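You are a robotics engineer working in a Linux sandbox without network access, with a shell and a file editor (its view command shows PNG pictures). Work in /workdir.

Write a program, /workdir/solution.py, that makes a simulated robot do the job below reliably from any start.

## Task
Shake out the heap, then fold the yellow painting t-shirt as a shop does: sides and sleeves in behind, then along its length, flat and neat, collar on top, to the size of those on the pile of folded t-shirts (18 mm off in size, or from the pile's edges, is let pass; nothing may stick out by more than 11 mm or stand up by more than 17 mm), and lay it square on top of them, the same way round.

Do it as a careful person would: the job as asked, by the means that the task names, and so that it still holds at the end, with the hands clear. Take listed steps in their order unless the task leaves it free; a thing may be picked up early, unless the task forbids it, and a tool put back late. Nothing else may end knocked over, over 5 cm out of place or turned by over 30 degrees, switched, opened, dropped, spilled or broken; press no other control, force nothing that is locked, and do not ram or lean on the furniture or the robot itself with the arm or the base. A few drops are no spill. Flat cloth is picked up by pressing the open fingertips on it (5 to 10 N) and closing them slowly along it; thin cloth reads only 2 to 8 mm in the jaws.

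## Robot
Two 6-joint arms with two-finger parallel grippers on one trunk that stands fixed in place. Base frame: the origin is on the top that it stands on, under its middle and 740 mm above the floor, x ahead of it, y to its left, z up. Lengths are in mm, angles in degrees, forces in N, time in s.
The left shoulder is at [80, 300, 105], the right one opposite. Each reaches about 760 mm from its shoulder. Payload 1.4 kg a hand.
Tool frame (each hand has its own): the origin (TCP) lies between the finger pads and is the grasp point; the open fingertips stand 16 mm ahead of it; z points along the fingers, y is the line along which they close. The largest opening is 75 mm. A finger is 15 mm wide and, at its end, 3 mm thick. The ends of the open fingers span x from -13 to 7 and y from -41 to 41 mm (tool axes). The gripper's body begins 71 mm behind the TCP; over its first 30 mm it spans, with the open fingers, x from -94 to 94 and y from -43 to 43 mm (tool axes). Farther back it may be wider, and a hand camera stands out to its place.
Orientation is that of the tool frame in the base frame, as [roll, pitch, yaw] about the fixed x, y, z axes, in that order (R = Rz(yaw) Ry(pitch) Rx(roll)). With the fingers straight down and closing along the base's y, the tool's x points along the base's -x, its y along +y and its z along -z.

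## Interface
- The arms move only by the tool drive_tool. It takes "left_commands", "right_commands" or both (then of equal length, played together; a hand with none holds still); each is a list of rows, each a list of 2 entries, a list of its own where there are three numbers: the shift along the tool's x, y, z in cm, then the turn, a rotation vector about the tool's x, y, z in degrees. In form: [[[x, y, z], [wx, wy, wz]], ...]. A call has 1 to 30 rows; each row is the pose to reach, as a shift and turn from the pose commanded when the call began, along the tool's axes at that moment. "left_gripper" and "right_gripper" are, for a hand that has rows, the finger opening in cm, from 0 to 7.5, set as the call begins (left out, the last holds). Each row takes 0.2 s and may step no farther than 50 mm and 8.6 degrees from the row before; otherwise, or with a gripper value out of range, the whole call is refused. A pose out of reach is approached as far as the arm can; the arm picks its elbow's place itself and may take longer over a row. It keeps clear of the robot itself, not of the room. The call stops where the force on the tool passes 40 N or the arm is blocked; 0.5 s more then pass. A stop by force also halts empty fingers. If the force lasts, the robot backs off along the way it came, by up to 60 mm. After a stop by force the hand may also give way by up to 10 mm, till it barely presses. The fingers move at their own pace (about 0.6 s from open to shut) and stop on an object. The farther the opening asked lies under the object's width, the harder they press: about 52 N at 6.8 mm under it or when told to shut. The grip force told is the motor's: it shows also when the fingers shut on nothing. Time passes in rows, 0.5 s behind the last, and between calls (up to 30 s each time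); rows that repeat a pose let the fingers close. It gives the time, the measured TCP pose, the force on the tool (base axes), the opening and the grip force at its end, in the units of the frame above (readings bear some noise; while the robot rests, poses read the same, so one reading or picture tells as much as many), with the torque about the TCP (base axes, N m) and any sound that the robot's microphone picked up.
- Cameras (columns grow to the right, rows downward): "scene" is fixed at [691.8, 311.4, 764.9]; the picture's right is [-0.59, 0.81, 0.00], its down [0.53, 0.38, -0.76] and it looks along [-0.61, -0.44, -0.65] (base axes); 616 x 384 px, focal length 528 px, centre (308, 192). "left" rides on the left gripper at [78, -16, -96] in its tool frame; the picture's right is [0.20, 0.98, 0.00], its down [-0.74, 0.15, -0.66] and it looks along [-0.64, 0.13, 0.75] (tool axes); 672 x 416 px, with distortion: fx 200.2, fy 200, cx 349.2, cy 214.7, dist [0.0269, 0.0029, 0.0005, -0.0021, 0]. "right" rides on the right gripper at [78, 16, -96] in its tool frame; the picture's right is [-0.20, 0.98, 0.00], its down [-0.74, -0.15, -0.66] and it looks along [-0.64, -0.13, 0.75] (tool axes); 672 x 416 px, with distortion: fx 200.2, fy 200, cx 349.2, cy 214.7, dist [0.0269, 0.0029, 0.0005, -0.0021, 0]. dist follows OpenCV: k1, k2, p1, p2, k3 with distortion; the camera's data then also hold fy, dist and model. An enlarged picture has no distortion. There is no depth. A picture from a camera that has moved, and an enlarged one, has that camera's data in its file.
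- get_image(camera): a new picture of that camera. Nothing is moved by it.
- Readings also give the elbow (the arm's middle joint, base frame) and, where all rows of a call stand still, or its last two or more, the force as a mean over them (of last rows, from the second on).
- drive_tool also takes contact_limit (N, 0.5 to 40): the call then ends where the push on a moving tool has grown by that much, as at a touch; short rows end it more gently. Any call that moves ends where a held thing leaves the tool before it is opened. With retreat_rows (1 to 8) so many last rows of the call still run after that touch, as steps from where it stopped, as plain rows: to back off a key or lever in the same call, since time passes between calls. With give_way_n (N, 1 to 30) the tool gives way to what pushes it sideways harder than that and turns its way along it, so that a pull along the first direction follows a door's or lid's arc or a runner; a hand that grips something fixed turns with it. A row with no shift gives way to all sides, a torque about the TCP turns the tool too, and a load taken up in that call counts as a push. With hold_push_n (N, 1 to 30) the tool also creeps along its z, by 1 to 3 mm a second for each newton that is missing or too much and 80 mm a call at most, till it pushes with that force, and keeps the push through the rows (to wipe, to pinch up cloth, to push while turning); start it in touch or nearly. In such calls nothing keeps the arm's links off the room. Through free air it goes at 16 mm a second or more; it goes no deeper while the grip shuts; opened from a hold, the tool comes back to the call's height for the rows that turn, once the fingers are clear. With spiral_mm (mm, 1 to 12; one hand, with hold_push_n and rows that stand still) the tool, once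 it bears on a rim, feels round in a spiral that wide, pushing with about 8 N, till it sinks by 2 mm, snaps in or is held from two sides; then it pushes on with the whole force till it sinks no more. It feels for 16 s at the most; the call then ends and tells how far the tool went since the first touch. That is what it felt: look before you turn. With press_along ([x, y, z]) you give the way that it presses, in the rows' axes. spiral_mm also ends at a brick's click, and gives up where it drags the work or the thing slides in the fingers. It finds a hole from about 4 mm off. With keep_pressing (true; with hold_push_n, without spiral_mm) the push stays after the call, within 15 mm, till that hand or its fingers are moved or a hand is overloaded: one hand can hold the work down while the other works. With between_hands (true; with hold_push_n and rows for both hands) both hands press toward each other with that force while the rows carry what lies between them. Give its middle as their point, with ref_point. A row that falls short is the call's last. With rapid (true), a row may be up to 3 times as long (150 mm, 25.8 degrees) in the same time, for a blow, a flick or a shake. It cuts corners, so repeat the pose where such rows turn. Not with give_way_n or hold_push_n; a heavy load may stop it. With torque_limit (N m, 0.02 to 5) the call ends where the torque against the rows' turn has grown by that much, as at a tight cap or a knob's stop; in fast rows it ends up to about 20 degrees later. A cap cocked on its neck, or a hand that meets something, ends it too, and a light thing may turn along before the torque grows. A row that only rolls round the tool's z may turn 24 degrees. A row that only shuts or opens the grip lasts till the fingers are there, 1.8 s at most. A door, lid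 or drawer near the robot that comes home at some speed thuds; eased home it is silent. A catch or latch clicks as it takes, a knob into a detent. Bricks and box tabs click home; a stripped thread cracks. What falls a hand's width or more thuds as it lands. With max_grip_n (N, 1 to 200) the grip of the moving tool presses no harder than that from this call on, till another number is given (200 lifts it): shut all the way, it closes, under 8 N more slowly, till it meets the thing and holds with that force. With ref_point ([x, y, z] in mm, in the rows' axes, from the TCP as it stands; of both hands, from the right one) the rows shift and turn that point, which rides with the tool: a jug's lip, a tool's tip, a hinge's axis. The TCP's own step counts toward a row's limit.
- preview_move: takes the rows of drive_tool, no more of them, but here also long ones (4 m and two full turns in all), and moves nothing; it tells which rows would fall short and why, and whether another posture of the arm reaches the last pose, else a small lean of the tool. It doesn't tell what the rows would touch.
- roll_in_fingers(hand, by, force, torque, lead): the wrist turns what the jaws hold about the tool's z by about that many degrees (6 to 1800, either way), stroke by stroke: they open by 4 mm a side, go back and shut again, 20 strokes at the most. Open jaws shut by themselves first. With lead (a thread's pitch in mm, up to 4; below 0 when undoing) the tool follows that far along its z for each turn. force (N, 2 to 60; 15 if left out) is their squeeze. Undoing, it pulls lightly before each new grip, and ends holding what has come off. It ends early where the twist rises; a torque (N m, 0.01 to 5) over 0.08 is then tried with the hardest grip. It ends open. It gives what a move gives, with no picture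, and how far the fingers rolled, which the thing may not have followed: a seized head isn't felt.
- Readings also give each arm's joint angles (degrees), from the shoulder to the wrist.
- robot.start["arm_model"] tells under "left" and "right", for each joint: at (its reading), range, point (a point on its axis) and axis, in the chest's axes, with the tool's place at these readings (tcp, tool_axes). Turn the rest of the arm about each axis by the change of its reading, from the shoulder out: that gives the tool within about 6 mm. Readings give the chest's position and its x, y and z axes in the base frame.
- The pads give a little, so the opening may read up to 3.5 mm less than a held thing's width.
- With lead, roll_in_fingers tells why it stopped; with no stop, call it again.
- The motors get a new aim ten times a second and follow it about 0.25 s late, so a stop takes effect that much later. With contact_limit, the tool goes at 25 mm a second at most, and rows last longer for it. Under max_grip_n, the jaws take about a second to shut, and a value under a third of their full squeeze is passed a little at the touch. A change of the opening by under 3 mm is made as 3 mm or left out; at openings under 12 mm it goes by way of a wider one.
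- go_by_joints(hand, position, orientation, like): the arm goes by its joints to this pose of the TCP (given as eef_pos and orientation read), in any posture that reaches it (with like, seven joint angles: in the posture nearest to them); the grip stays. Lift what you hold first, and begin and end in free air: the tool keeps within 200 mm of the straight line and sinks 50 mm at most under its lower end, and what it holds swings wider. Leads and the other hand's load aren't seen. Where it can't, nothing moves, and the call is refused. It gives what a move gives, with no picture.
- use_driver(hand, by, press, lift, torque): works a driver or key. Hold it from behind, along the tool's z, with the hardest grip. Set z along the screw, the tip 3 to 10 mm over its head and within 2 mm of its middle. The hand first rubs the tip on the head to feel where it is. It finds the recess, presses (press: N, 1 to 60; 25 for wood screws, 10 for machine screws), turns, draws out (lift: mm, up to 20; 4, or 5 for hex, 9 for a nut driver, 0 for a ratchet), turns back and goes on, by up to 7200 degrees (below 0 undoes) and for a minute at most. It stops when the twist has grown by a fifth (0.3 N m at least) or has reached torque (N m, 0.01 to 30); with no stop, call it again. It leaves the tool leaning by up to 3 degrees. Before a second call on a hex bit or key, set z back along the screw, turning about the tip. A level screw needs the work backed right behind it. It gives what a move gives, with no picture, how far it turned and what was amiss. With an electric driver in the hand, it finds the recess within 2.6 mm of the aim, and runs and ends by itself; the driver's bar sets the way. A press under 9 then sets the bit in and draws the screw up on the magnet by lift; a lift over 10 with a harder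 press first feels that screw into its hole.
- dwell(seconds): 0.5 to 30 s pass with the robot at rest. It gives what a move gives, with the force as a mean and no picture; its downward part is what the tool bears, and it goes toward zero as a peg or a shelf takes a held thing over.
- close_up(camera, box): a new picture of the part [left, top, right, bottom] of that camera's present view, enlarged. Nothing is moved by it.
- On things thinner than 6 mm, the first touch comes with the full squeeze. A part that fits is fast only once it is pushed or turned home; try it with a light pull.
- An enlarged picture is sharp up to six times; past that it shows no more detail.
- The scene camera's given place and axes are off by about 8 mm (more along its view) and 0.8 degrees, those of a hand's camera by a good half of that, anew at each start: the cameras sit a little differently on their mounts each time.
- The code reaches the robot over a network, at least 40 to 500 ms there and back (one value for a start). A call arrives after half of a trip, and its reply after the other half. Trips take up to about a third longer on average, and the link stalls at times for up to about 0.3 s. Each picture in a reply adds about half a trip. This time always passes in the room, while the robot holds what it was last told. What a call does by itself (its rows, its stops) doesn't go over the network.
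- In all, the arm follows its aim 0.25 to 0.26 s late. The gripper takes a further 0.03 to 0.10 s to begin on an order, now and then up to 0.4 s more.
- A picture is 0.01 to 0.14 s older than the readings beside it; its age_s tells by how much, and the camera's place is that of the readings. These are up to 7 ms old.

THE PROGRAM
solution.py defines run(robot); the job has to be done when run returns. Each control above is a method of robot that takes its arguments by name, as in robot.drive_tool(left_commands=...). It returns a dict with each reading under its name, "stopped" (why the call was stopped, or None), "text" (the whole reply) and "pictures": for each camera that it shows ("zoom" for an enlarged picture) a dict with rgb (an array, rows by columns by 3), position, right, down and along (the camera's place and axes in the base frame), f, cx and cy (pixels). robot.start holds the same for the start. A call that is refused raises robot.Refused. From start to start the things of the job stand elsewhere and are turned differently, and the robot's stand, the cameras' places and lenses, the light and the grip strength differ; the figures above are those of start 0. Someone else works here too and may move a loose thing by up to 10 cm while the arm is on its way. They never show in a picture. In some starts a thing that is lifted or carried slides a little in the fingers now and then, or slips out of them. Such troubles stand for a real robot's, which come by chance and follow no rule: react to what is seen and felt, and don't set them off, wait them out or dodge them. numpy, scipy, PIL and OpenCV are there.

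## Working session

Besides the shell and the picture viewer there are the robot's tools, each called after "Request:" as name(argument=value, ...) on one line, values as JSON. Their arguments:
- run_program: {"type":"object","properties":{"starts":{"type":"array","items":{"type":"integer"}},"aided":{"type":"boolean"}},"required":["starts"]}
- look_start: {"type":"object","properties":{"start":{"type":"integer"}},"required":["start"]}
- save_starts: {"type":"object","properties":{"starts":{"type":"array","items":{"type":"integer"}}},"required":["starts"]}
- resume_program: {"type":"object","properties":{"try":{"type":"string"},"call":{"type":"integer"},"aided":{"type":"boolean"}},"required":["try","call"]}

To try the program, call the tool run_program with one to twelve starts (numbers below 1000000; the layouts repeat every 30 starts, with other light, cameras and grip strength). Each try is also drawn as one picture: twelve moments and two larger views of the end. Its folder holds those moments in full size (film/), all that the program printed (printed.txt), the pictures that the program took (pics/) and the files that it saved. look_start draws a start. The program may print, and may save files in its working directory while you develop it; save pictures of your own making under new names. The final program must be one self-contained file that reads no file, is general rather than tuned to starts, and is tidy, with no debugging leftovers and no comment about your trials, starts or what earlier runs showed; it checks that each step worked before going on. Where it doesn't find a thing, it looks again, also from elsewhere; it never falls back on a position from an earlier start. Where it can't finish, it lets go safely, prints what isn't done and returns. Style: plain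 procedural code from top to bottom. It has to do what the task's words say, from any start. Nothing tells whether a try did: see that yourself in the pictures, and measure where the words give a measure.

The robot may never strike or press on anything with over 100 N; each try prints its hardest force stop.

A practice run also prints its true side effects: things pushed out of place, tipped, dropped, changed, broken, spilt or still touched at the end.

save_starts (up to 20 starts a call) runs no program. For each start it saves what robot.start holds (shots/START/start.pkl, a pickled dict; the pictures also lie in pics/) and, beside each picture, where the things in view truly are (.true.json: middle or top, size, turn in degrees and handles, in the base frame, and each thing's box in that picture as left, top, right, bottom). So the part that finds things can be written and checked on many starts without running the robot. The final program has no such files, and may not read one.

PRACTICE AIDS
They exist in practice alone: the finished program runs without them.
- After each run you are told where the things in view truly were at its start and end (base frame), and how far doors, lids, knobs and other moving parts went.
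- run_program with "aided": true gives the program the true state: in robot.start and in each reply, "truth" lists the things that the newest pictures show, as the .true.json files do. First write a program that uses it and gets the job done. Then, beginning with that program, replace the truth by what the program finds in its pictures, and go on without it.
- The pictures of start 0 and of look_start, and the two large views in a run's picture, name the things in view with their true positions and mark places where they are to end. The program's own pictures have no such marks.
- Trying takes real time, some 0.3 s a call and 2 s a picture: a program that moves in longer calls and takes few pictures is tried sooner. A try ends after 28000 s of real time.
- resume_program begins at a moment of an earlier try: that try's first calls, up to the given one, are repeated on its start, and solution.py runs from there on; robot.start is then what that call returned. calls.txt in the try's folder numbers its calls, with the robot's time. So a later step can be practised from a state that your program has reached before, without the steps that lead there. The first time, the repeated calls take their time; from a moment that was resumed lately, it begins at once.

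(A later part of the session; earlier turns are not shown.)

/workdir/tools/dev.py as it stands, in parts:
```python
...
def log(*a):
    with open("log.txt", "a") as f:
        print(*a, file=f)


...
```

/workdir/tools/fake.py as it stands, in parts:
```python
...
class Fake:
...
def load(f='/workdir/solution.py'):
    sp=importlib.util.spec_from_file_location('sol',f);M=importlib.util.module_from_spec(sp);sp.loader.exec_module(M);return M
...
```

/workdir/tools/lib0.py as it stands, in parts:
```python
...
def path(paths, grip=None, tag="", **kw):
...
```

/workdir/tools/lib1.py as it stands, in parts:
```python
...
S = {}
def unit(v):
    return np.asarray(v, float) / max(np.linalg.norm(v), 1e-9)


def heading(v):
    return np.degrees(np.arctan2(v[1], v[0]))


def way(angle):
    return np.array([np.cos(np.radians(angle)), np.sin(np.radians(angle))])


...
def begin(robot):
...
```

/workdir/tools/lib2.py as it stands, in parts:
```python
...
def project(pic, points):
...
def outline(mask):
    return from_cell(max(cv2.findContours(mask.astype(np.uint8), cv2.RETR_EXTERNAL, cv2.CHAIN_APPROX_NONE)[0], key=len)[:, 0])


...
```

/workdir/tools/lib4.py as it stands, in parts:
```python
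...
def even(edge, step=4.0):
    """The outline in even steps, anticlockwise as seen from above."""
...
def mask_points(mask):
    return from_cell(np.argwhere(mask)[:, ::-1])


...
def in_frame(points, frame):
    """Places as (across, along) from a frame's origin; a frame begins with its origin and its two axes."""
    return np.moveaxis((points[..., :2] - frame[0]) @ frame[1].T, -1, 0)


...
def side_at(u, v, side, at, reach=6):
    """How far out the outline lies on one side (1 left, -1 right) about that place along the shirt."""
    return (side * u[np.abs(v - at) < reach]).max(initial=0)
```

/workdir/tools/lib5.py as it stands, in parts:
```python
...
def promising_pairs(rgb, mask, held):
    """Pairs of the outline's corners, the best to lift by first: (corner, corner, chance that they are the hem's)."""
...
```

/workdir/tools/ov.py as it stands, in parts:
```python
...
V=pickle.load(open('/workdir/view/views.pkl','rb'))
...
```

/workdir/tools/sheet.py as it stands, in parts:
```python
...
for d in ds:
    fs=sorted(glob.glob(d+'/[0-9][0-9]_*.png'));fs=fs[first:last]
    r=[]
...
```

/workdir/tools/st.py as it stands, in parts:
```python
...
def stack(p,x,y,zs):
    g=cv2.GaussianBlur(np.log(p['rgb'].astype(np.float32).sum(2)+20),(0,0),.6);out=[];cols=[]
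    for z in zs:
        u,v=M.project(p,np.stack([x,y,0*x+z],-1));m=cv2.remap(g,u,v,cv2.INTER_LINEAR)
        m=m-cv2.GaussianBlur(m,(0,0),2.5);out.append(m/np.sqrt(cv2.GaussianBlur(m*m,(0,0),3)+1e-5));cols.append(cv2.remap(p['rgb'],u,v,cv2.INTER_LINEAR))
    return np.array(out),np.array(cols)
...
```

View /workdir/view/a.png

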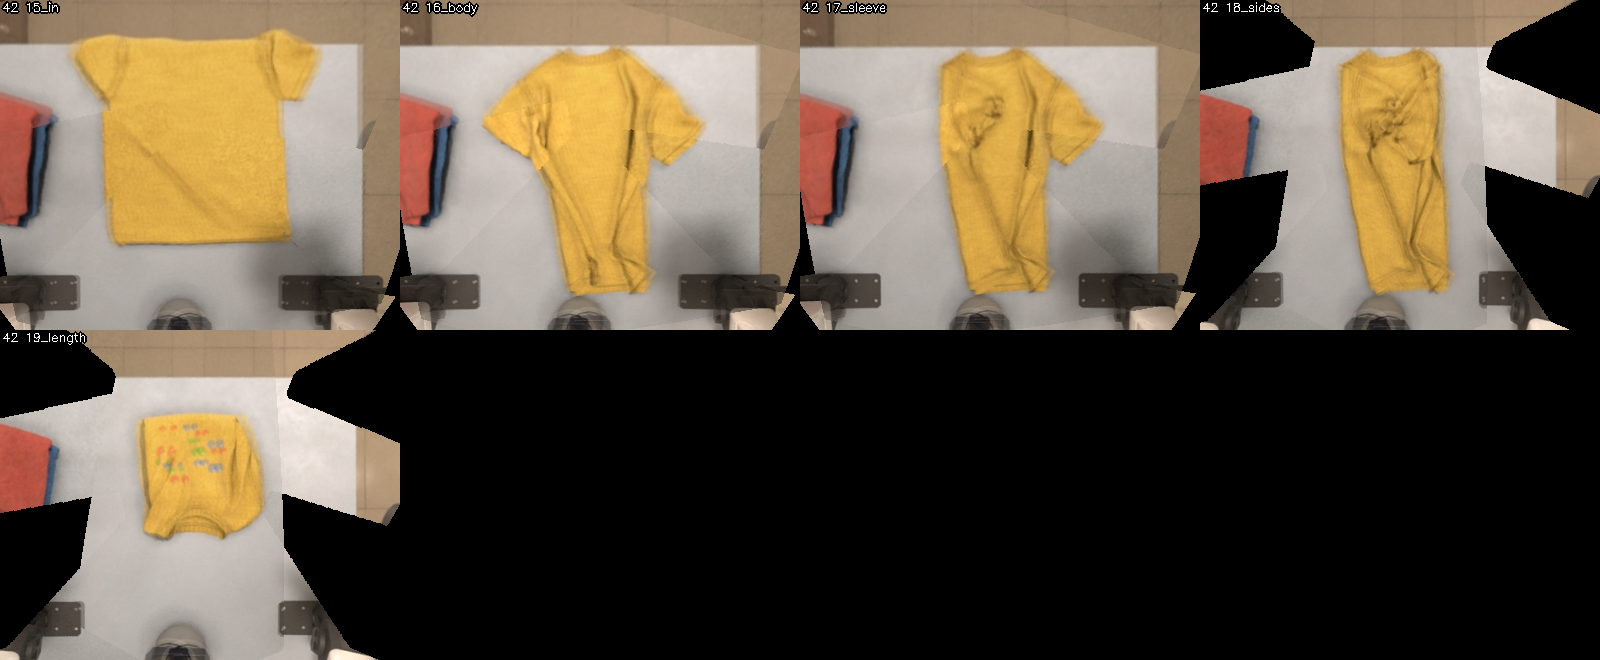

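View /workdir/runs/023_start42/film.png

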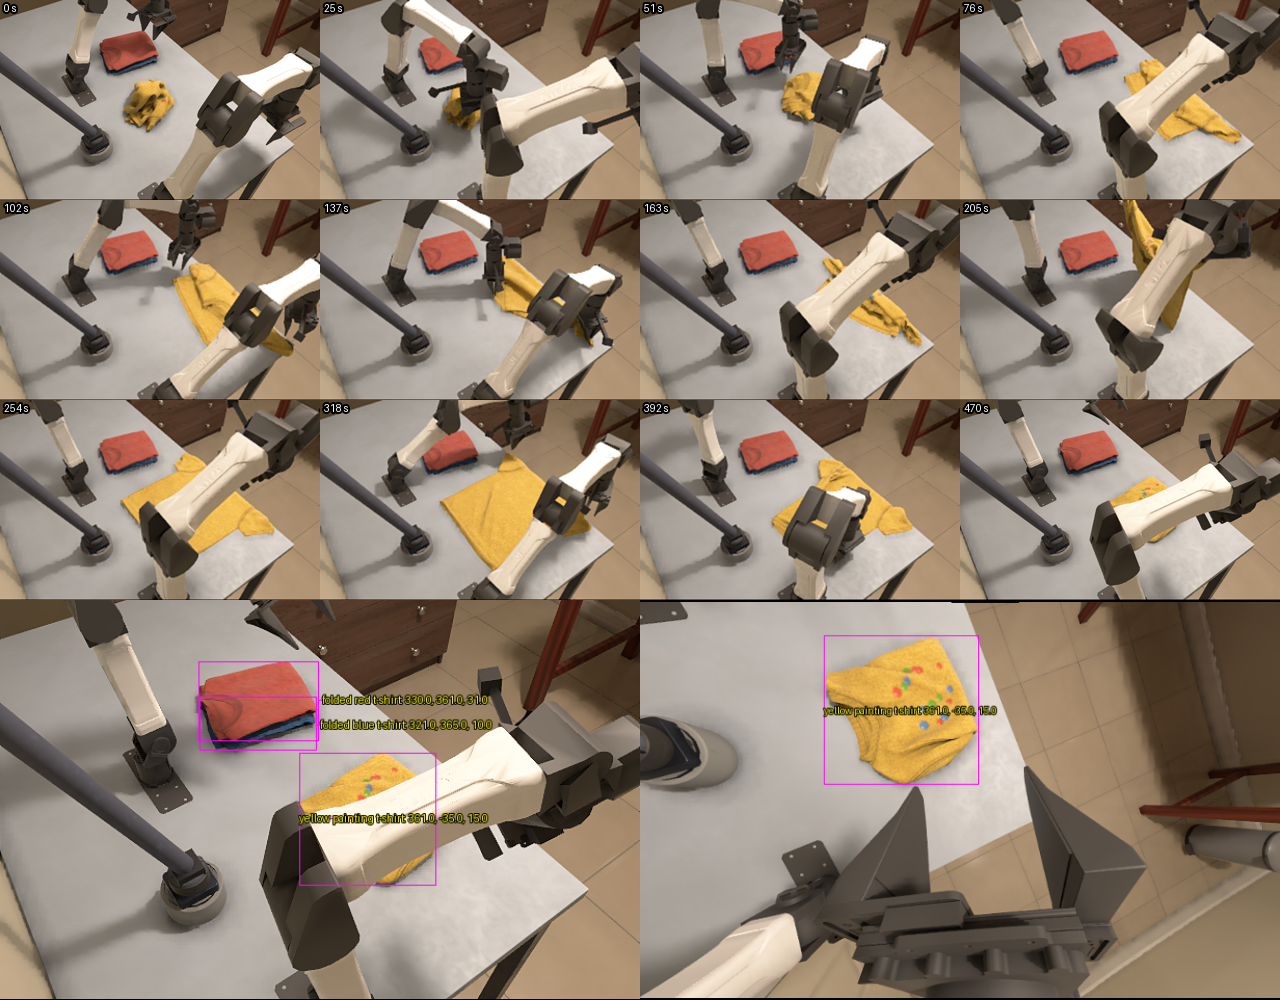

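```bash
cd /workdir; ls runs | sed 's/_start.*//' | uniq -c | tr '\n' ' '; python3 - <<'E'
import glob,cv2,numpy as np,os
fs=sorted(glob.glob('runs/0*/[0-9]*length*.png'))
ims=[]
for f in fs:
    d=os.path.dirname(f);al=sorted(glob.glob(d+'/[0-9][0-9]_*.png'));i=al.index(f)
    pair=[]
    for g in (al[i-1],f):
        im=cv2.imread(g);h,w=im.shape[:2]
        im=cv2.resize(im,(400,330))[20:320,120:290]
        t=g.split('runs/')[1][1:-4].replace('_start','/');cv2.putText(im,t,(2,11),0,.4,(0,0,0),3);cv2.putText(im,t,(2,11),0,.4,(255,255,255),1);pair.append(im)
    ims.append(np.hstack(pair))
print(len(ims));ims=ims[-25:]
ims+=[0*ims[0]]*(-len(ims)%5)
cv2.imwrite('view/a.png',np.vstack([np.hstack(ims[i:i+5]) for i in range(0,len(ims),5)]))
E
```

```text
      1 002       1 004       2 005       4 006       8 007       6 008      12 009      12 010       1 011       1 012       1 013       1 014       1 015       1 016       1 017       1 018       1 019       1 020      12 021       1 022      12 023 13
```

View /workdir/view/a.png

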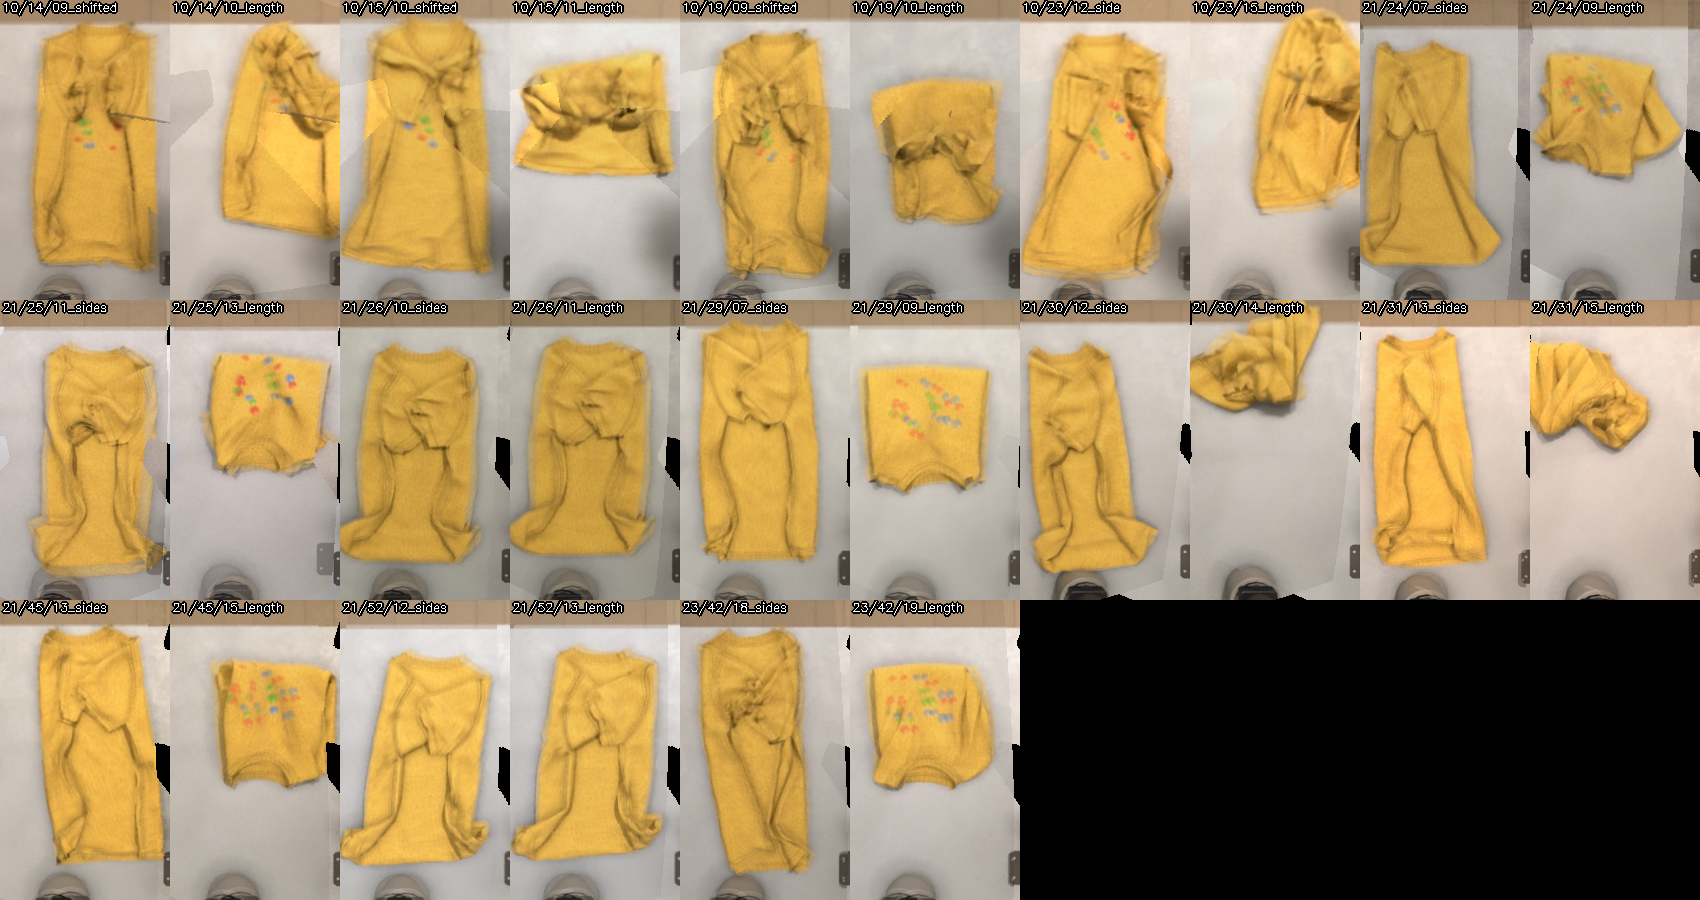

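```bash
cd /workdir; cat > /tmp/sg.py <<'E'
import sys,pickle,glob,re,numpy as np,cv2
sys.path.insert(0,'/workdir/tools');import fake
M=fake.load()
ims=[]
for d in sys.argv[1:]:
  L=open(f'runs/{d}/log.txt').read().split('\n')
  for f in sorted(glob.glob(f'runs/{d}/*st_sides.pkl')):
    (a,b),box,z0,pics=pickle.load(open(f,'rb'))
    n=int(f.split('/')[-1][:2]);i=[k for k,l in enumerate(L) if l.startswith(f'VIEW {n} ')][0]
    sh=[l for l in L[i:i+22] if l.startswith('shut')]
    if not sh: continue
    print(d,[re.findall(r'o[\d.]+',l) for l in sh])
    P=[np.array([float(x) for x in m.split()]) for m in re.findall(r'[lr] \[([-\d ]+)\]',sh[-1])]
    c=np.mean(P,0);k=0.7
    x,y=np.meshgrid(c[0]+50-k*np.arange(330),c[1]+150-k*np.arange(430),indexing='ij')
    u,v=M.project(a,np.stack([x,y,0*x+10],-1));im=cv2.remap(a['rgb'],u,v,cv2.INTER_CUBIC)[...,::-1].copy()
    g=cv2.cvtColor(im,cv2.COLOR_BGR2GRAY).astype(np.float32);im=np.clip(im+1.5*(g-cv2.GaussianBlur(g,(0,0),12))[...,None],0,255).astype(np.uint8)
    for p,s in zip(P,(1,-1)):
        p=p[:2]-[0,s*7]
        for e in (-17,17): cv2.line(im,tuple(np.int32([(c[1]+150-p[1]-7)/k,(c[0]+50-p[0]-e)/k])),tuple(np.int32([(c[1]+150-p[1]+7)/k,(c[0]+50-p[0]-e)/k])),(255,0,0),2)
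    cv2.putText(im,d+' %d'%n,(2,12),0,.45,(0,0,0),1);ims.append(im)
ims+=[0*ims[0]]*(-len(ims)%4)
cv2.imwrite('view/a.png',np.vstack([np.hstack(ims[i:i+4]) for i in range(0,len(ims),4)]))
E
python3 /tmp/sg.py 021_start24 021_start25 021_start26 021_start29 021_start30 021_start31 021_start45 021_start52 023_start42; grep -A12 "VIEW 18" runs/023_start42/log.txt | cut -c1-200
```

```text
VIEW 18 sides area 0.47 t 447.1
   T [[108, -138, 24], [100, -63, 11], [436, -34, 17], [390, -17, 26]] [534, -22, 2] 0.49 33.0
sleeve right 90 [83 81 79 81 86 88 91]
STRIP [396 -19] 2 [183 271] [ 10. 201.]
over t=452.3/4378 | l [509  66  95] e[ 1  3 -3]/1 tilt27 F[ 4 -2  2] o34.0 g0 | r [521 -99  91] e[ 2 -2  1]/0 tilt26 F[1 0 0] o33.8 g0 c65 
press t=453.9/4385 | l [508  68  22] e[ 1  1 -7]/1 tilt27 F[ 4 -1  7] o34.0 g0 | r [ 521 -101   21] e[ 2  0 -5]/1 tilt27 F[-3 -1  9] o33.8 g0 c69 
shut t=455.7/4403 | l [508  67  22] e[ 1  3 -7]/1 tilt27 F[ 3 -2  7] o3.0 g56 | r [ 520 -100   21] e[ 3 -1 -6]/1 tilt27 F[-4 -2  8] o2.2 g56 c68 
length 467 held 451 skew -4 end 253
raise t=458.5/4438 | l [572  74 229] e[ 2 -3  1]/1 tilt43 F[ 5 -1  3] o2.9 g56 | r [580 -99 236] e[0 0 1]/1 tilt43 F[-7 -4 -4] o2.2 g56 c73 
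over t=462.4/4484 | l [248  60  44] e[ 0  1 -4]/1 tilt39 F[1 0 2] o2.9 g56 | r [ 246 -110   41] e[-1  1  0]/1 tilt40 F[1 0 2] o2.2 g56 c68 
open t=463.6/4497 | l [248  61  44] e[-1 -1 -4]/1 tilt39 F[-1  0  0] o23.8 g0 | r [ 246 -111   40] e[-1  2  0]/0 tilt40 F[1 1 0] o24.1 g0 c70 
off t=465.2/4510 | l [212  58 117] e[-1  2 -3]/1 tilt31 F[-1  1 -3] o23.8 g0 | r [ 226 -113  113] e[-1  3  1]/0 tilt32 F[-3 -2 -2] o24.1 g0 c71 
look t=468.6/4513 | l [339 153 312] e[-2 -3 -2]/1 tilt38 F[-1 -1 -1] o74.5 g0 | r [ 341 -225  308] e[-3  2  3]/1 tilt41 F[-2  1 -4] o75.0 g0 c269 Traceback (most recent call last):
  File "/tmp/sg.py", line 9, in <module>
    n=int(f.split('/')[-1][:2]);i=[k for k,l in enumerate(L) if l.startswith(f'VIEW {n} ')][0]
                                  ~~~~~~~~~~~~~~~~~~~~~~~~~~~~~~~~~~~~~~~~~~~~~~~~~~~~~~~~~^^^
IndexError: list index out of range
```

View /workdir/view/a.png

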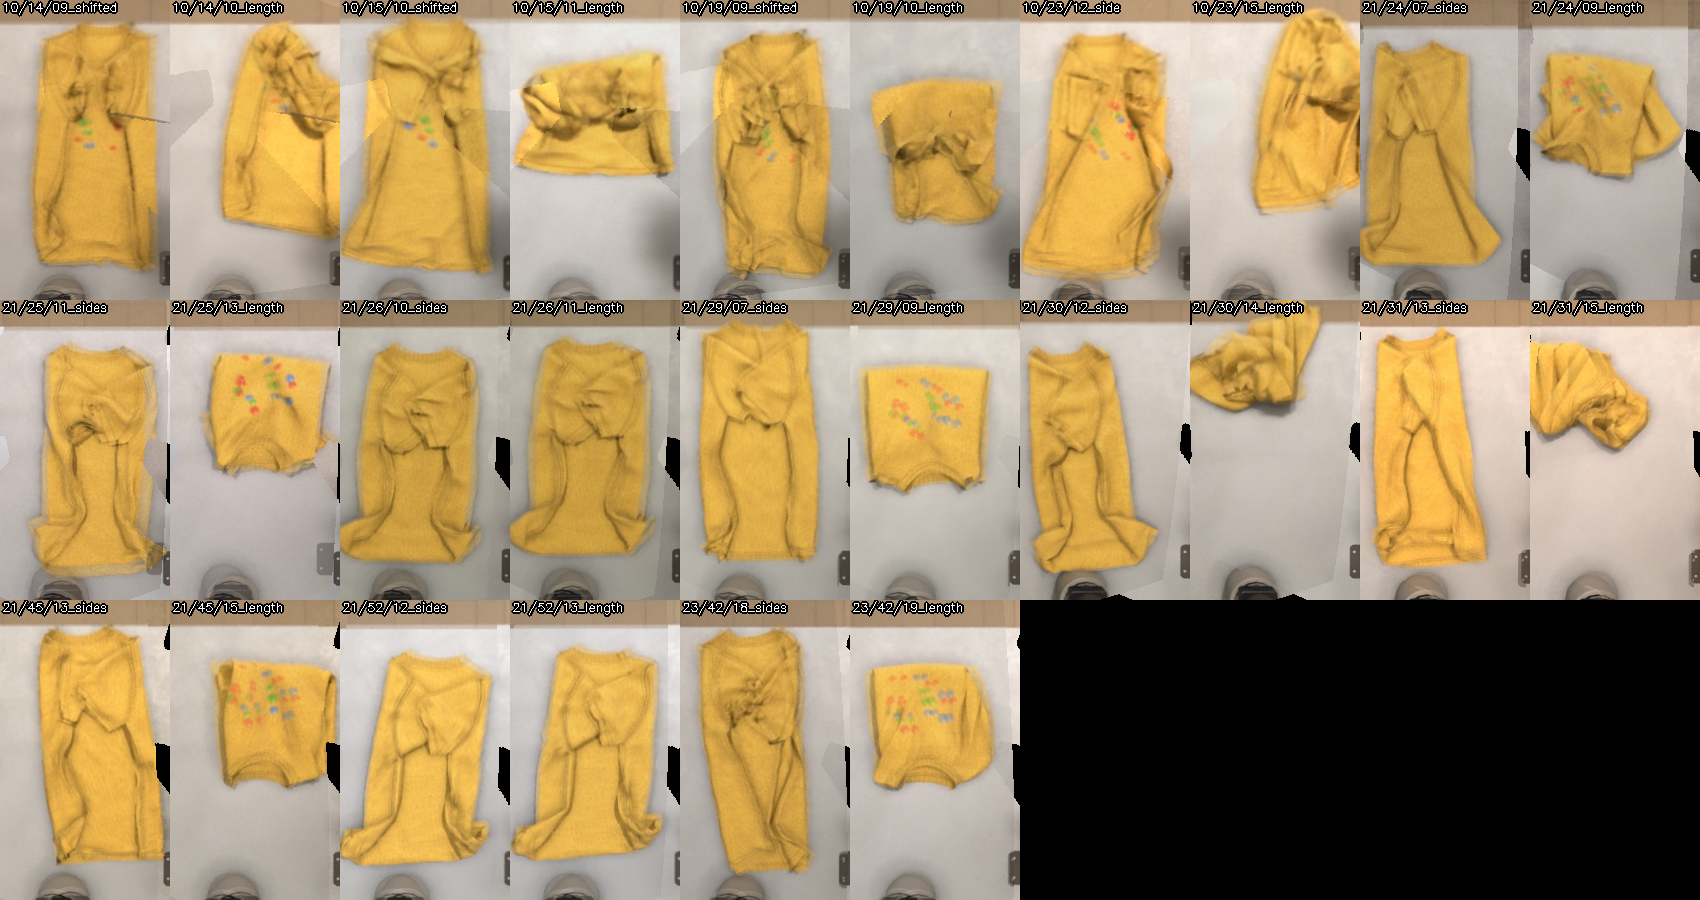

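```bash
cd /workdir; grep -n -A14 "sides" runs/021_start24/log.txt | cut -c1-190 | head -24; sed -i "s/i=\[k for k,l in enumerate(L) if l.startswith(f'VIEW {n} ')\]\[0\]/i=[k for k,l in enumerate(L) if re.match(rf'(VIEW|STEREO|ST) 0?{n} ',l) or (d[:3]=='021' and l.startswith('STRIP'))][0]/" /tmp/sg.py; python3 /tmp/sg.py 021_start24 021_start25 021_start26 021_start29 021_start30 021_start31 021_start45 021_start52 023_start42
```

```text
125:LOOK 7 sides
126-   T [[118, -147, 8], [98, 142, 2], [445, 39, 11], [429, 34, 18]] [501, 28, 2] 0.54 32.0
127-strip [292 -14] 0 len 434 [(134, -126), (128, -134), (112, -104), (112, -80), (112, -80), (108, -80), (106, -76), (102, -74), (98, -74), (98, -74), (96, -58)]
128-over t=201.7/1792 | l [493  72  92] e[ 1  1 -1]/0 tilt27 F[ 2 -1  1] o34.5 g0 | r [ 479 -100   92] e[-1 -1 -1]/0 tilt27 F[-4 -1  0] o33.6 g0 c73 
129-press t=203.6/1805 | l [493  72  23] e[ 1  2 -7]/1 tilt28 F[ 3  0 13] o31.9 g0 | r [ 478 -101   18] e[ 0  0 -3]/0 tilt27 F[-1 -1  3] o33.6 g0 c73 
130-shut t=209.2/1869 | l [494  69  23] e[ 0  4 -8]/1 tilt28 F[-2  2 10] o5.5 g9 | r [478 -99  18] e[ 0 -2 -2]/0 tilt27 F[2 1 4] o4.3 g10 c72 
131-raise t=211.8/1896 | l [576  73 233] e[1 0 1]/0 tilt45 F[-4  2 -4] o2.6 g54 | r [ 577 -101  234] e[-1  0  0]/0 tilt42 F[6 2 3] o4.1 g8 c77 
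132-hem 315.0 held [np.float64(418.0), np.float64(402.0)]
133-   T [[336, -170, 9], [328, 118, 2], [532, -37, 92], [543, -32, 145]] [607, 26, 213] 0.41 242.0
134-over t=215.7/1940 | l [286  72  43] e[-2  1 -3]/1 tilt41 F[1 0 3] o2.6 g54 | r [285 -98  42] e[-1 -3 -2]/0 tilt37 F[2 2 1] o4.1 g9 c67 
135-open t=216.7/1954 | l [284  73  41] e[-1  0  0]/0 tilt41 F[0 1 1] o23.8 g0 | r [285 -99  41] e[-1 -1  0]/0 tilt37 F[1 1 0] o24.1 g0 c69 
136-off t=217.9/1967 | l [254  75 110] e[ 1 -2  3]/0 tilt32 F[-2  1 -1] o23.8 g0 | r [256 -99 113] e[-1 -2  1]/0 tilt29 F[-1  0 -2] o24.1 g0 c72 
137-stereo t=221.2/1972 | l [337 151 310] e[ 0 -2  0]/0 tilt37 F[-1 -2 -2] o75.1 g0 | r [ 338 -224  311] e[1 1 0]/0 tilt41 F[0 0 0] o75.1 g0 c265 
138-LOOK 9 length
139-   T [[336, -170, 9], [325, 117, 2], [412, 86, 12], [344, -42, 8]] [288, 39, 14] 0.3 50.0Traceback (most recent call last):
  File "/tmp/sg.py", line 9, in <module>
    n=int(f.split('/')[-1][:2]);i=[k for k,l in enumerate(L) if re.match(rf'(VIEW|STEREO|ST) 0?{n} ',l) or (d[:3]=='021' and l.startswith('STRIP'))][0]
                                  ~~~~~~~~~~~~~~~~~~~~~~~~~~~~~~~~~~~~~~~~~~~~~~~~~~~~~~~~~~~~~~~~~~~~~~~~~~~~~~~~~~~~~~~~~~~~~~~~~~~~~~~~~~~~~~~~~~^^^
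IndexError: list index out of range
```

```bash
cd /workdir; sed -i "s/(VIEW|STEREO|ST)/(VIEW|LOOK)/" /tmp/sg.py; python3 /tmp/sg.py 021_start24 021_start25 021_start26 021_start29 021_start30 021_start31 021_start45 021_start52 023_start42; for s in 25 26 29 30 31 45 52; do grep -A6 "LOOK.*sides" runs/021_start$s/log.txt | grep "press\|shut\|raise" | cut -c1-170; done
```

```text
021_start24 [['o5.5', 'o4.3']]
021_start25 [['o4.1', 'o2.5']]
021_start26 [['o0.0', 'o2.7'], ['o0.0', 'o3.4'], ['o0.0', 'o5.1']]
021_start29 [['o2.5', 'o2.5']]
021_start30 [['o1.9', 'o0.0'], ['o3.5', 'o5.1']]
021_start31 [['o0.0', 'o0.0'], ['o0.0', 'o1.9'], ['o1.5', 'o3.3']]
021_start45 [['o2.1', 'o2.3']]
021_start52 [['o0.0', 'o2.2'], ['o0.0', 'o1.8'], ['o0.0', 'o3.1']]
023_start42 [['o3.0', 'o2.2']]
press t=309.9/2579 | l [492   0  19] e[ 2  1 -4]/1 tilt24 F[ 6 -2  5] o33.6 g0 | r [ 465 -172   22] e[-2 -1 -6]/1 tilt26 F[ 2 -1 11] o33.9 g0 c69 
shut t=315.6/2629 | l [492   0  19] e[ 3  0 -4]/1 tilt25 F[-1  0  4] o4.1 g10 | r [ 462 -171   21] e[ 1 -1 -6]/1 tilt27 F[-1 -1  9] o2.5 g54 c70 
raise t=318.5/2658 | l [578  -1 230] e[ 0 -1  2]/1 tilt50 F[-8  4 -4] o1.9 g54 | r [ 572 -178  234] e[2 1 0]/1 tilt40 F[-4  0 -2] o2.4 g54 c78 
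press t=307.2/2682 | l [413  74  18] e[ 0 -1 -2]/1 tilt25 F[2 0 7] o33.7 g1 | r [ 490 -103   22] e[-1  0 -6]/1 tilt27 F[5 0 8] o34.0 g0 c90 
shut t=309.0/2704 | l [412  74  18] e[ 1 -1 -2]/0 tilt25 F[-1  2  6] o0.0 g46 | r [ 489 -102   21] e[ 0 -1 -6]/1 tilt28 F[-2 -2  5] o2.7 g60 c90 
press t=215.2/1726 | l [530  48  21] e[ 0  2 -6]/1 tilt25 F[ 5 -2 10] o34.0 g0 | r [ 535 -124   21] e[ 1  0 -6]/1 tilt27 F[4 0 9] o34.5 g0 c69 
shut t=216.3/1743 | l [529  47  21] e[ 1  3 -6]/1 tilt25 F[-5  2  6] o2.5 g51 | r [ 536 -124   21] e[ 0  0 -6]/1 tilt28 F[3 1 8] o2.5 g51 c69 
raise t=219.1/1779 | l [575  49 230] e[1 1 3]/1 tilt45 F[-5  2 -3] o2.5 g51 | r [ 575 -124  235] e[ 3  0 -1]/1 tilt41 F[-6 -2 -4] o2.0 g51 c73 
press t=318.7/2690 | l [492  89  16] e[-2  0 -1]/0 tilt24 F[ 2 -1  4] o34.3 g0 | r [ 301 -102   17] e[ 2  1 -2]/0 tilt26 F[2 2 0] o34.0 g0 c165 
shut t=324.3/2741 | l [491  88  16] e[-1  1 -1]/1 tilt25 F[2 0 3] o1.9 g52 | r [ 301 -102   17] e[ 2  0 -2]/0 tilt26 F[-1  0  0] o0.0 g0 c164 
press t=356.7/3050 | l [355 100  18] e[ 0  0 -3]/1 tilt26 F[-1  2  8] o34.4 g0 | r [532 -51  21] e[ 1 -1 -6]/1 tilt30 F[-2  0  8] o34.0 g0 c137 
shut t=358.7/3060 | l [354  99  19] e[ 0  1 -3]/0 tilt26 F[-1  2  7] o0.0 g40 | r [529 -51  20] e[ 3 -2 -5]/0 tilt30 F[-4 -2  5] o0.0 g45 c136 
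press t=375.1/3108 | l [528  25  21] e[ 1  1 -6]/1 tilt29 F[ 5 -1 10] o34.3 g0 | r [ 515 -148   23] e[ 3 -2 -7]/1 tilt27 F[ 3 -1 12] o34.0 g0 c77 
shut t=376.3/3115 | l [528  24  21] e[ 1  2 -6]/1 tilt29 F[3 0 7] o2.1 g60 | r [ 511 -146   22] e[ 6 -3 -7]/2 tilt28 F[-2 -2 10] o2.3 g60 c77 
raise t=379.0/3129 | l [568  30 233] e[1 0 1]/1 tilt46 F[1 0 0] o2.1 g60 | r [ 583 -143  236] e[ 2 -1 -2]/0 tilt43 F[-8 -2 -6] o2.3 g60 c75 
press t=365.6/2964 | l [351  54  19] e[ 0  1 -4]/0 tilt26 F[1 0 4] o33.6 g0 | r [ 470 -122   23] e[ 1  0 -8]/0 tilt29 F[ 3 -1 10] o34.2 g0 c114 
shut t=367.2/2975 | l [351  54  18] e[ 0  1 -3]/0 tilt26 F[0 0 2] o0.0 g44 | r [ 470 -120   23] e[ 2 -3 -8]/1 tilt30 F[ 0  0 11] o2.2 g57 c112 
```

View /workdir/view/a.png

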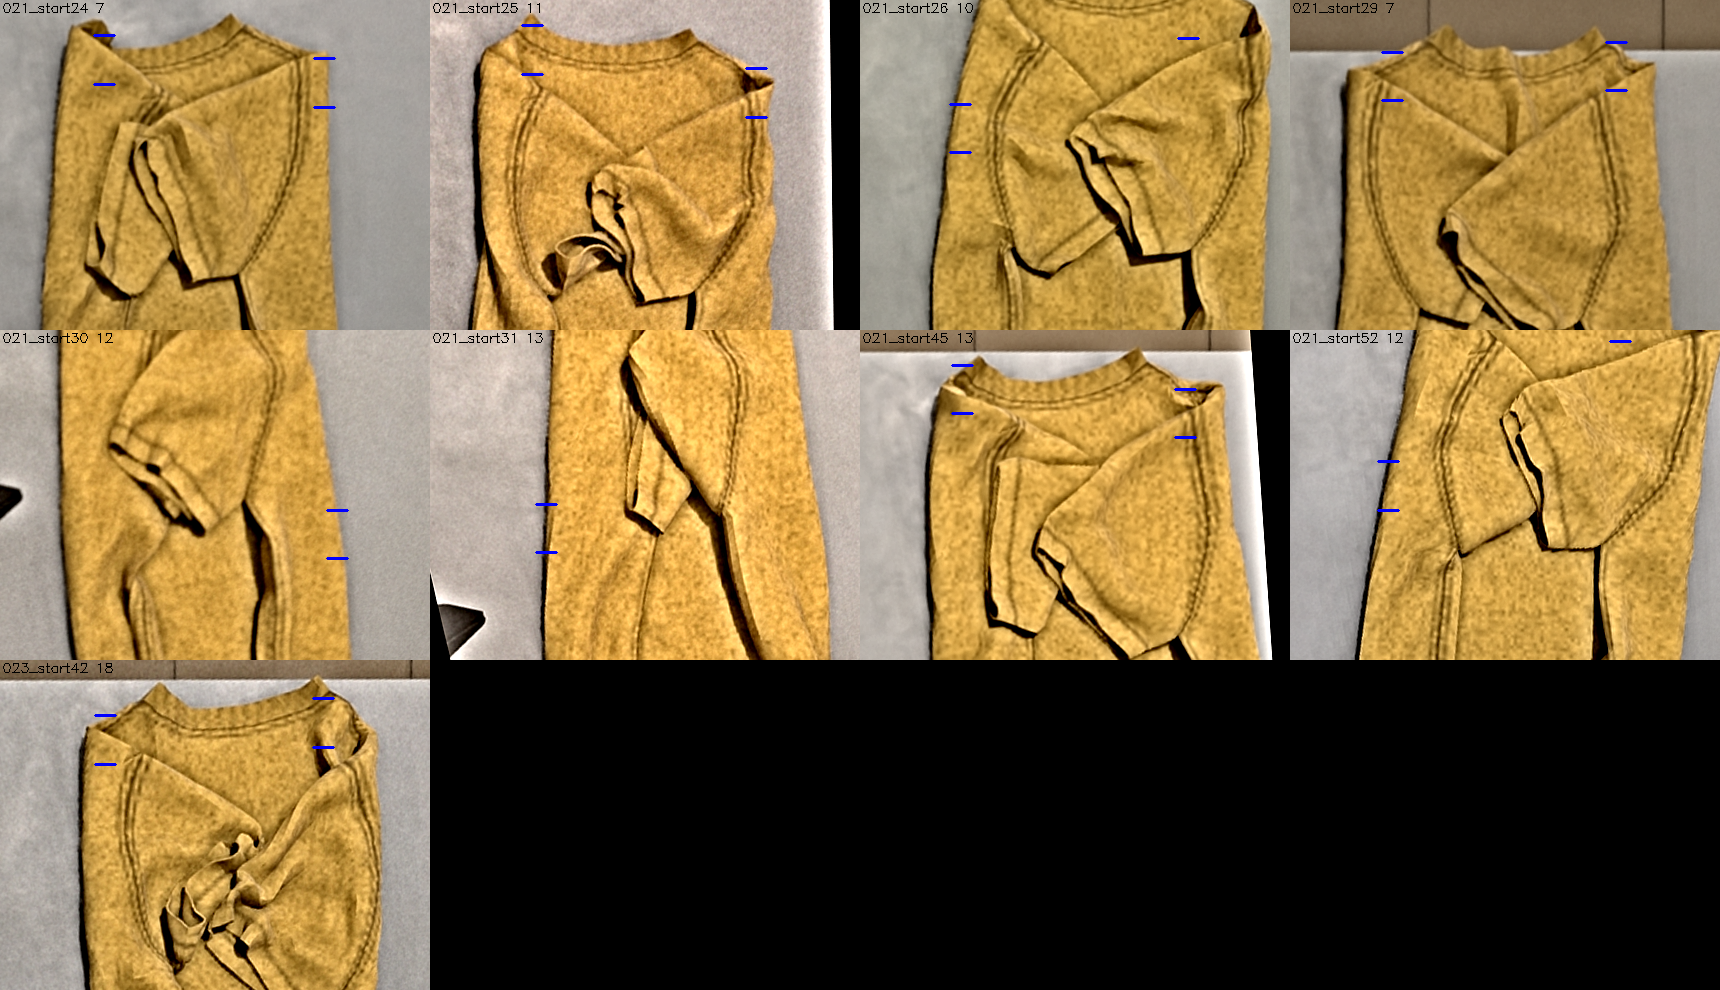

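```bash
cd /workdir; cat tools/data.py; python3 tools/data.py 023 2>&1 | tail -3; cat > /tmp/hr.py <<'E'
import sys,time;sys.path.insert(0,'/workdir/tools')
from ov import *
import fake,os
os.makedirs('/tmp/f_start0',exist_ok=True);os.chdir('/tmp/f_start0')
M.begin(fake.Fake(M,0));M.S['pile_edge']=230
try: P=pickle.load(open('/tmp/pairs.pkl','rb'))
except: P={}
for k,d in V.items():
    if k in P or not k.endswith(('out','side','far','dropped')) or not d['held'] or len(d['held'])<2 or d['mask'].sum()*4<30000 or not d['T']: continue
    P[k]=M.promising_pairs(d['rgb'],d['mask'],d['held'])
pickle.dump(P,open('/tmp/pairs.pkl','wb'));print(len(P))
E
time python3 /tmp/hr.py
```

```text
"""collect plan views with truth into /tmp/views.pkl"""
import sys,glob,pickle,os,numpy as np,cv2
sys.path.insert(0,'/workdir/tools');import fake
M=fake.load()
out=pickle.load(open('/workdir/view/views.pkl','rb')) if os.path.exists('/workdir/view/views.pkl') else {}
for run in sys.argv[1:]:
  for f in sorted(glob.glob('/workdir/runs/%s_start*/[0-9][0-9]_*.pkl'%run)):
    key=f.split('runs/')[1][:-4].replace('_start','/')
    if key in out or not os.path.exists(f[:-4]+'.png'): continue
    d=pickle.load(open(f,'rb'))
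    if not isinstance(d,tuple) or len(d)<3: continue
    rgb,mask=M.merge(d[0]);T=[t for t in d[1] or [] if 'yellow' in t['name']]
    out[key]=dict(rgb=rgb,mask=mask,T=T[0] if T else None,held=d[2],extra=d[3:] )
pickle.dump(out,open('/workdir/view/views.pkl','wb'));print(len(out))
494
234
real	3m5.785s
user	3m4.742s
sys	0m0.496s
```

```bash
cd /workdir; cat > /tmp/hr2.py <<'E'
import sys,time;sys.path.insert(0,'/workdir/tools')
from ov import *
P=pickle.load(open('/tmp/pairs.pkl','rb'))
def square(mask,a,b):
    mid,ac=(a+b)/2,M.unit(a-b);inw=M.way(M.heading(ac)+90);inw*=np.sign((M.mask_points(mask).mean(0)-mid)@inw)
    u,v=M.in_frame(M.even(M.outline(mask),2),(mid,np.array([ac,inw])))
    e=np.array([v[np.abs(u-x)<4].min(initial=999) for x in np.linspace(-140,140,9)])
    w=np.array([[M.side_at(u,v,s,at,4) for s in (1,-1)] for at in (30,50,70)])
    return np.ptp(e),abs(e.mean()),w.sum(1).min(),w.sum(1).max(),np.ptp(w,axis=0).max()
rows=[]
for k,pairs in P.items():
    d=V[k];H=np.array(d['T']['own_corners'])[:2,:2]
    for n,(a,b,hc) in enumerate(pairs):
        if not 280<np.linalg.norm(a-b)<380: continue
        f=square(d['mask'],a,b)
        err=min(max(np.linalg.norm(a-H[0]),np.linalg.norm(b-H[1])),max(np.linalg.norm(a-H[1]),np.linalg.norm(b-H[0])))
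        held=np.array(list(d['held'].values()));again=max(np.linalg.norm(held-c,axis=1).min() for c in (a,b))<70
        if f[0]<30 and f[1]<20 and f[2]>305 and f[3]<375 and f[4]<25: rows.append((k,n,hc,err,again,f,a,b))
for r in rows:
    if r[1]>0 or r[3]>60 or r[2]<.3: print(r[0],r[1],round(r[2],2),round(r[3]),r[4],np.int32(r[5]))
print(len(rows),sum(r[3]<60 for r in rows))
E
python3 /tmp/hr2.py
```

```text
009/10/02_far 1 0.53 38 False [ 18  14 320 325   7]
009/2/02_far 12 0.0 254 True [ 21   8 350 369  11]
009/4/02_far 24 0.0 436 True [ 12   9 328 358  22]
009/7/02_far 4 0.0 282 False [ 22  13 329 344   9]
010/13/04_out 1 0.76 47 False [  8  16 352 357  11]
010/15/06_side 5 0.01 9 True [ 17  15 310 328  19]
010/16/05_aside 17 0.0 39 True [  9   7 318 324   9]
010/17/03_out 9 0.0 230 True [ 14   1 352 363  12]
010/17/03_out 10 0.0 212 True [ 25  16 358 367  16]
010/17/06_out 0 0.13 45 False [ 26  18 305 307   4]
010/17/06_out 2 0.25 304 False [ 17   6 339 372  23]
010/18/03_out 3 0.0 289 False [ 21   3 316 332  11]
021/26/03_out 4 0.02 315 False [ 28  16 344 356  13]
021/26/04_out 2 0.0 306 False [ 29  15 342 352  13]
021/27/07_out 23 0.0 320 True [ 29   8 345 346  16]
021/27/09_out 10 0.09 12 False [ 16   9 309 312   3]
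021/28/03_out 4 0.28 35 False [ 12   9 328 333   5]
021/28/04_out 2 0.11 25 False [ 14  12 322 325   3]
021/28/10_out 13 0.05 156 True [  8   8 317 322   3]
021/32/03_out 12 0.0 291 False [ 20   9 321 334   9]
021/32/10_out 0 0.04 122 False [ 17   9 315 328   7]
021/33/03_out 2 0.2 226 False [ 16  10 332 344  24]
021/45/08_out 1 0.0 330 False [ 28   5 336 349  11]
021/45/09_out 1 0.68 11 False [ 21  11 352 354  13]
021/45/09_out 10 0.39 64 False [ 27  12 328 345  13]
021/52/04_out 3 0.0 306 False [ 28  13 342 344  17]
021/52/05_out 2 0.0 329 False [ 24   4 340 358  23]
021/52/05_out 5 0.0 358 False [ 23  11 328 341  13]
021/52/07_side 0 0.29 8 False [ 19  17 313 315   2]
021/52/07_side 6 0.01 405 False [ 23  14 314 316   2]
023/34/04_out 1 0.07 255 False [ 11   8 319 336  10]
023/34/12_out 3 0.01 24 False [ 16  10 305 306   4]
023/34/13_out 5 0.0 24 False [ 18  11 307 308   4]
023/35/06_side 14 0.0 287 True [ 21   2 327 334   9]
023/35/14_out 1 0.01 13 False [ 16  17 319 346  15]
023/35/17_out 2 0.07 17 False [  4   8 344 354   5]
023/35/17_out 7 0.03 46 False [  5   4 345 355   5]
023/36/14_out 2 0.01 18 False [  9  12 326 328   6]
023/38/04_out 1 0.09 246 False [ 10  16 314 337  21]
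023/38/07_out 1 0.0 26 False [  9   8 321 324   3]
023/38/09_out 2 0.09 22 False [  5   5 324 326   1]
023/39/05_out 3 0.21 18 False [  9   6 320 324   4]
023/39/09_out 2 0.12 11 False [  3   5 330 331   2]
023/39/13_out 8 0.47 41 True [  4   1 311 315   1]
023/40/04_out 1 0.57 48 False [  9   7 314 332  15]
023/41/04_out 1 0.01 12 False [ 18   5 307 317   7]
023/41/08_out 1 0.07 8 False [ 11  13 331 345  14]
023/41/11_out 1 0.38 8 False [ 11  12 336 337   2]
023/42/04_out 2 0.0 12 False [  8  10 324 355  18]
023/42/05_out 2 0.02 14 False [  4  10 325 350  15]
023/43/14_out 2 0.07 15 False [  8   8 334 335   1]
023/44/15_side 16 0.0 327 True [ 27   1 343 350   6]
023/46/05_out 11 0.4 46 True [ 10   9 323 324   5]
023/46/06_out 2 0.11 14 False [  7   4 335 338   2]
89 65
```

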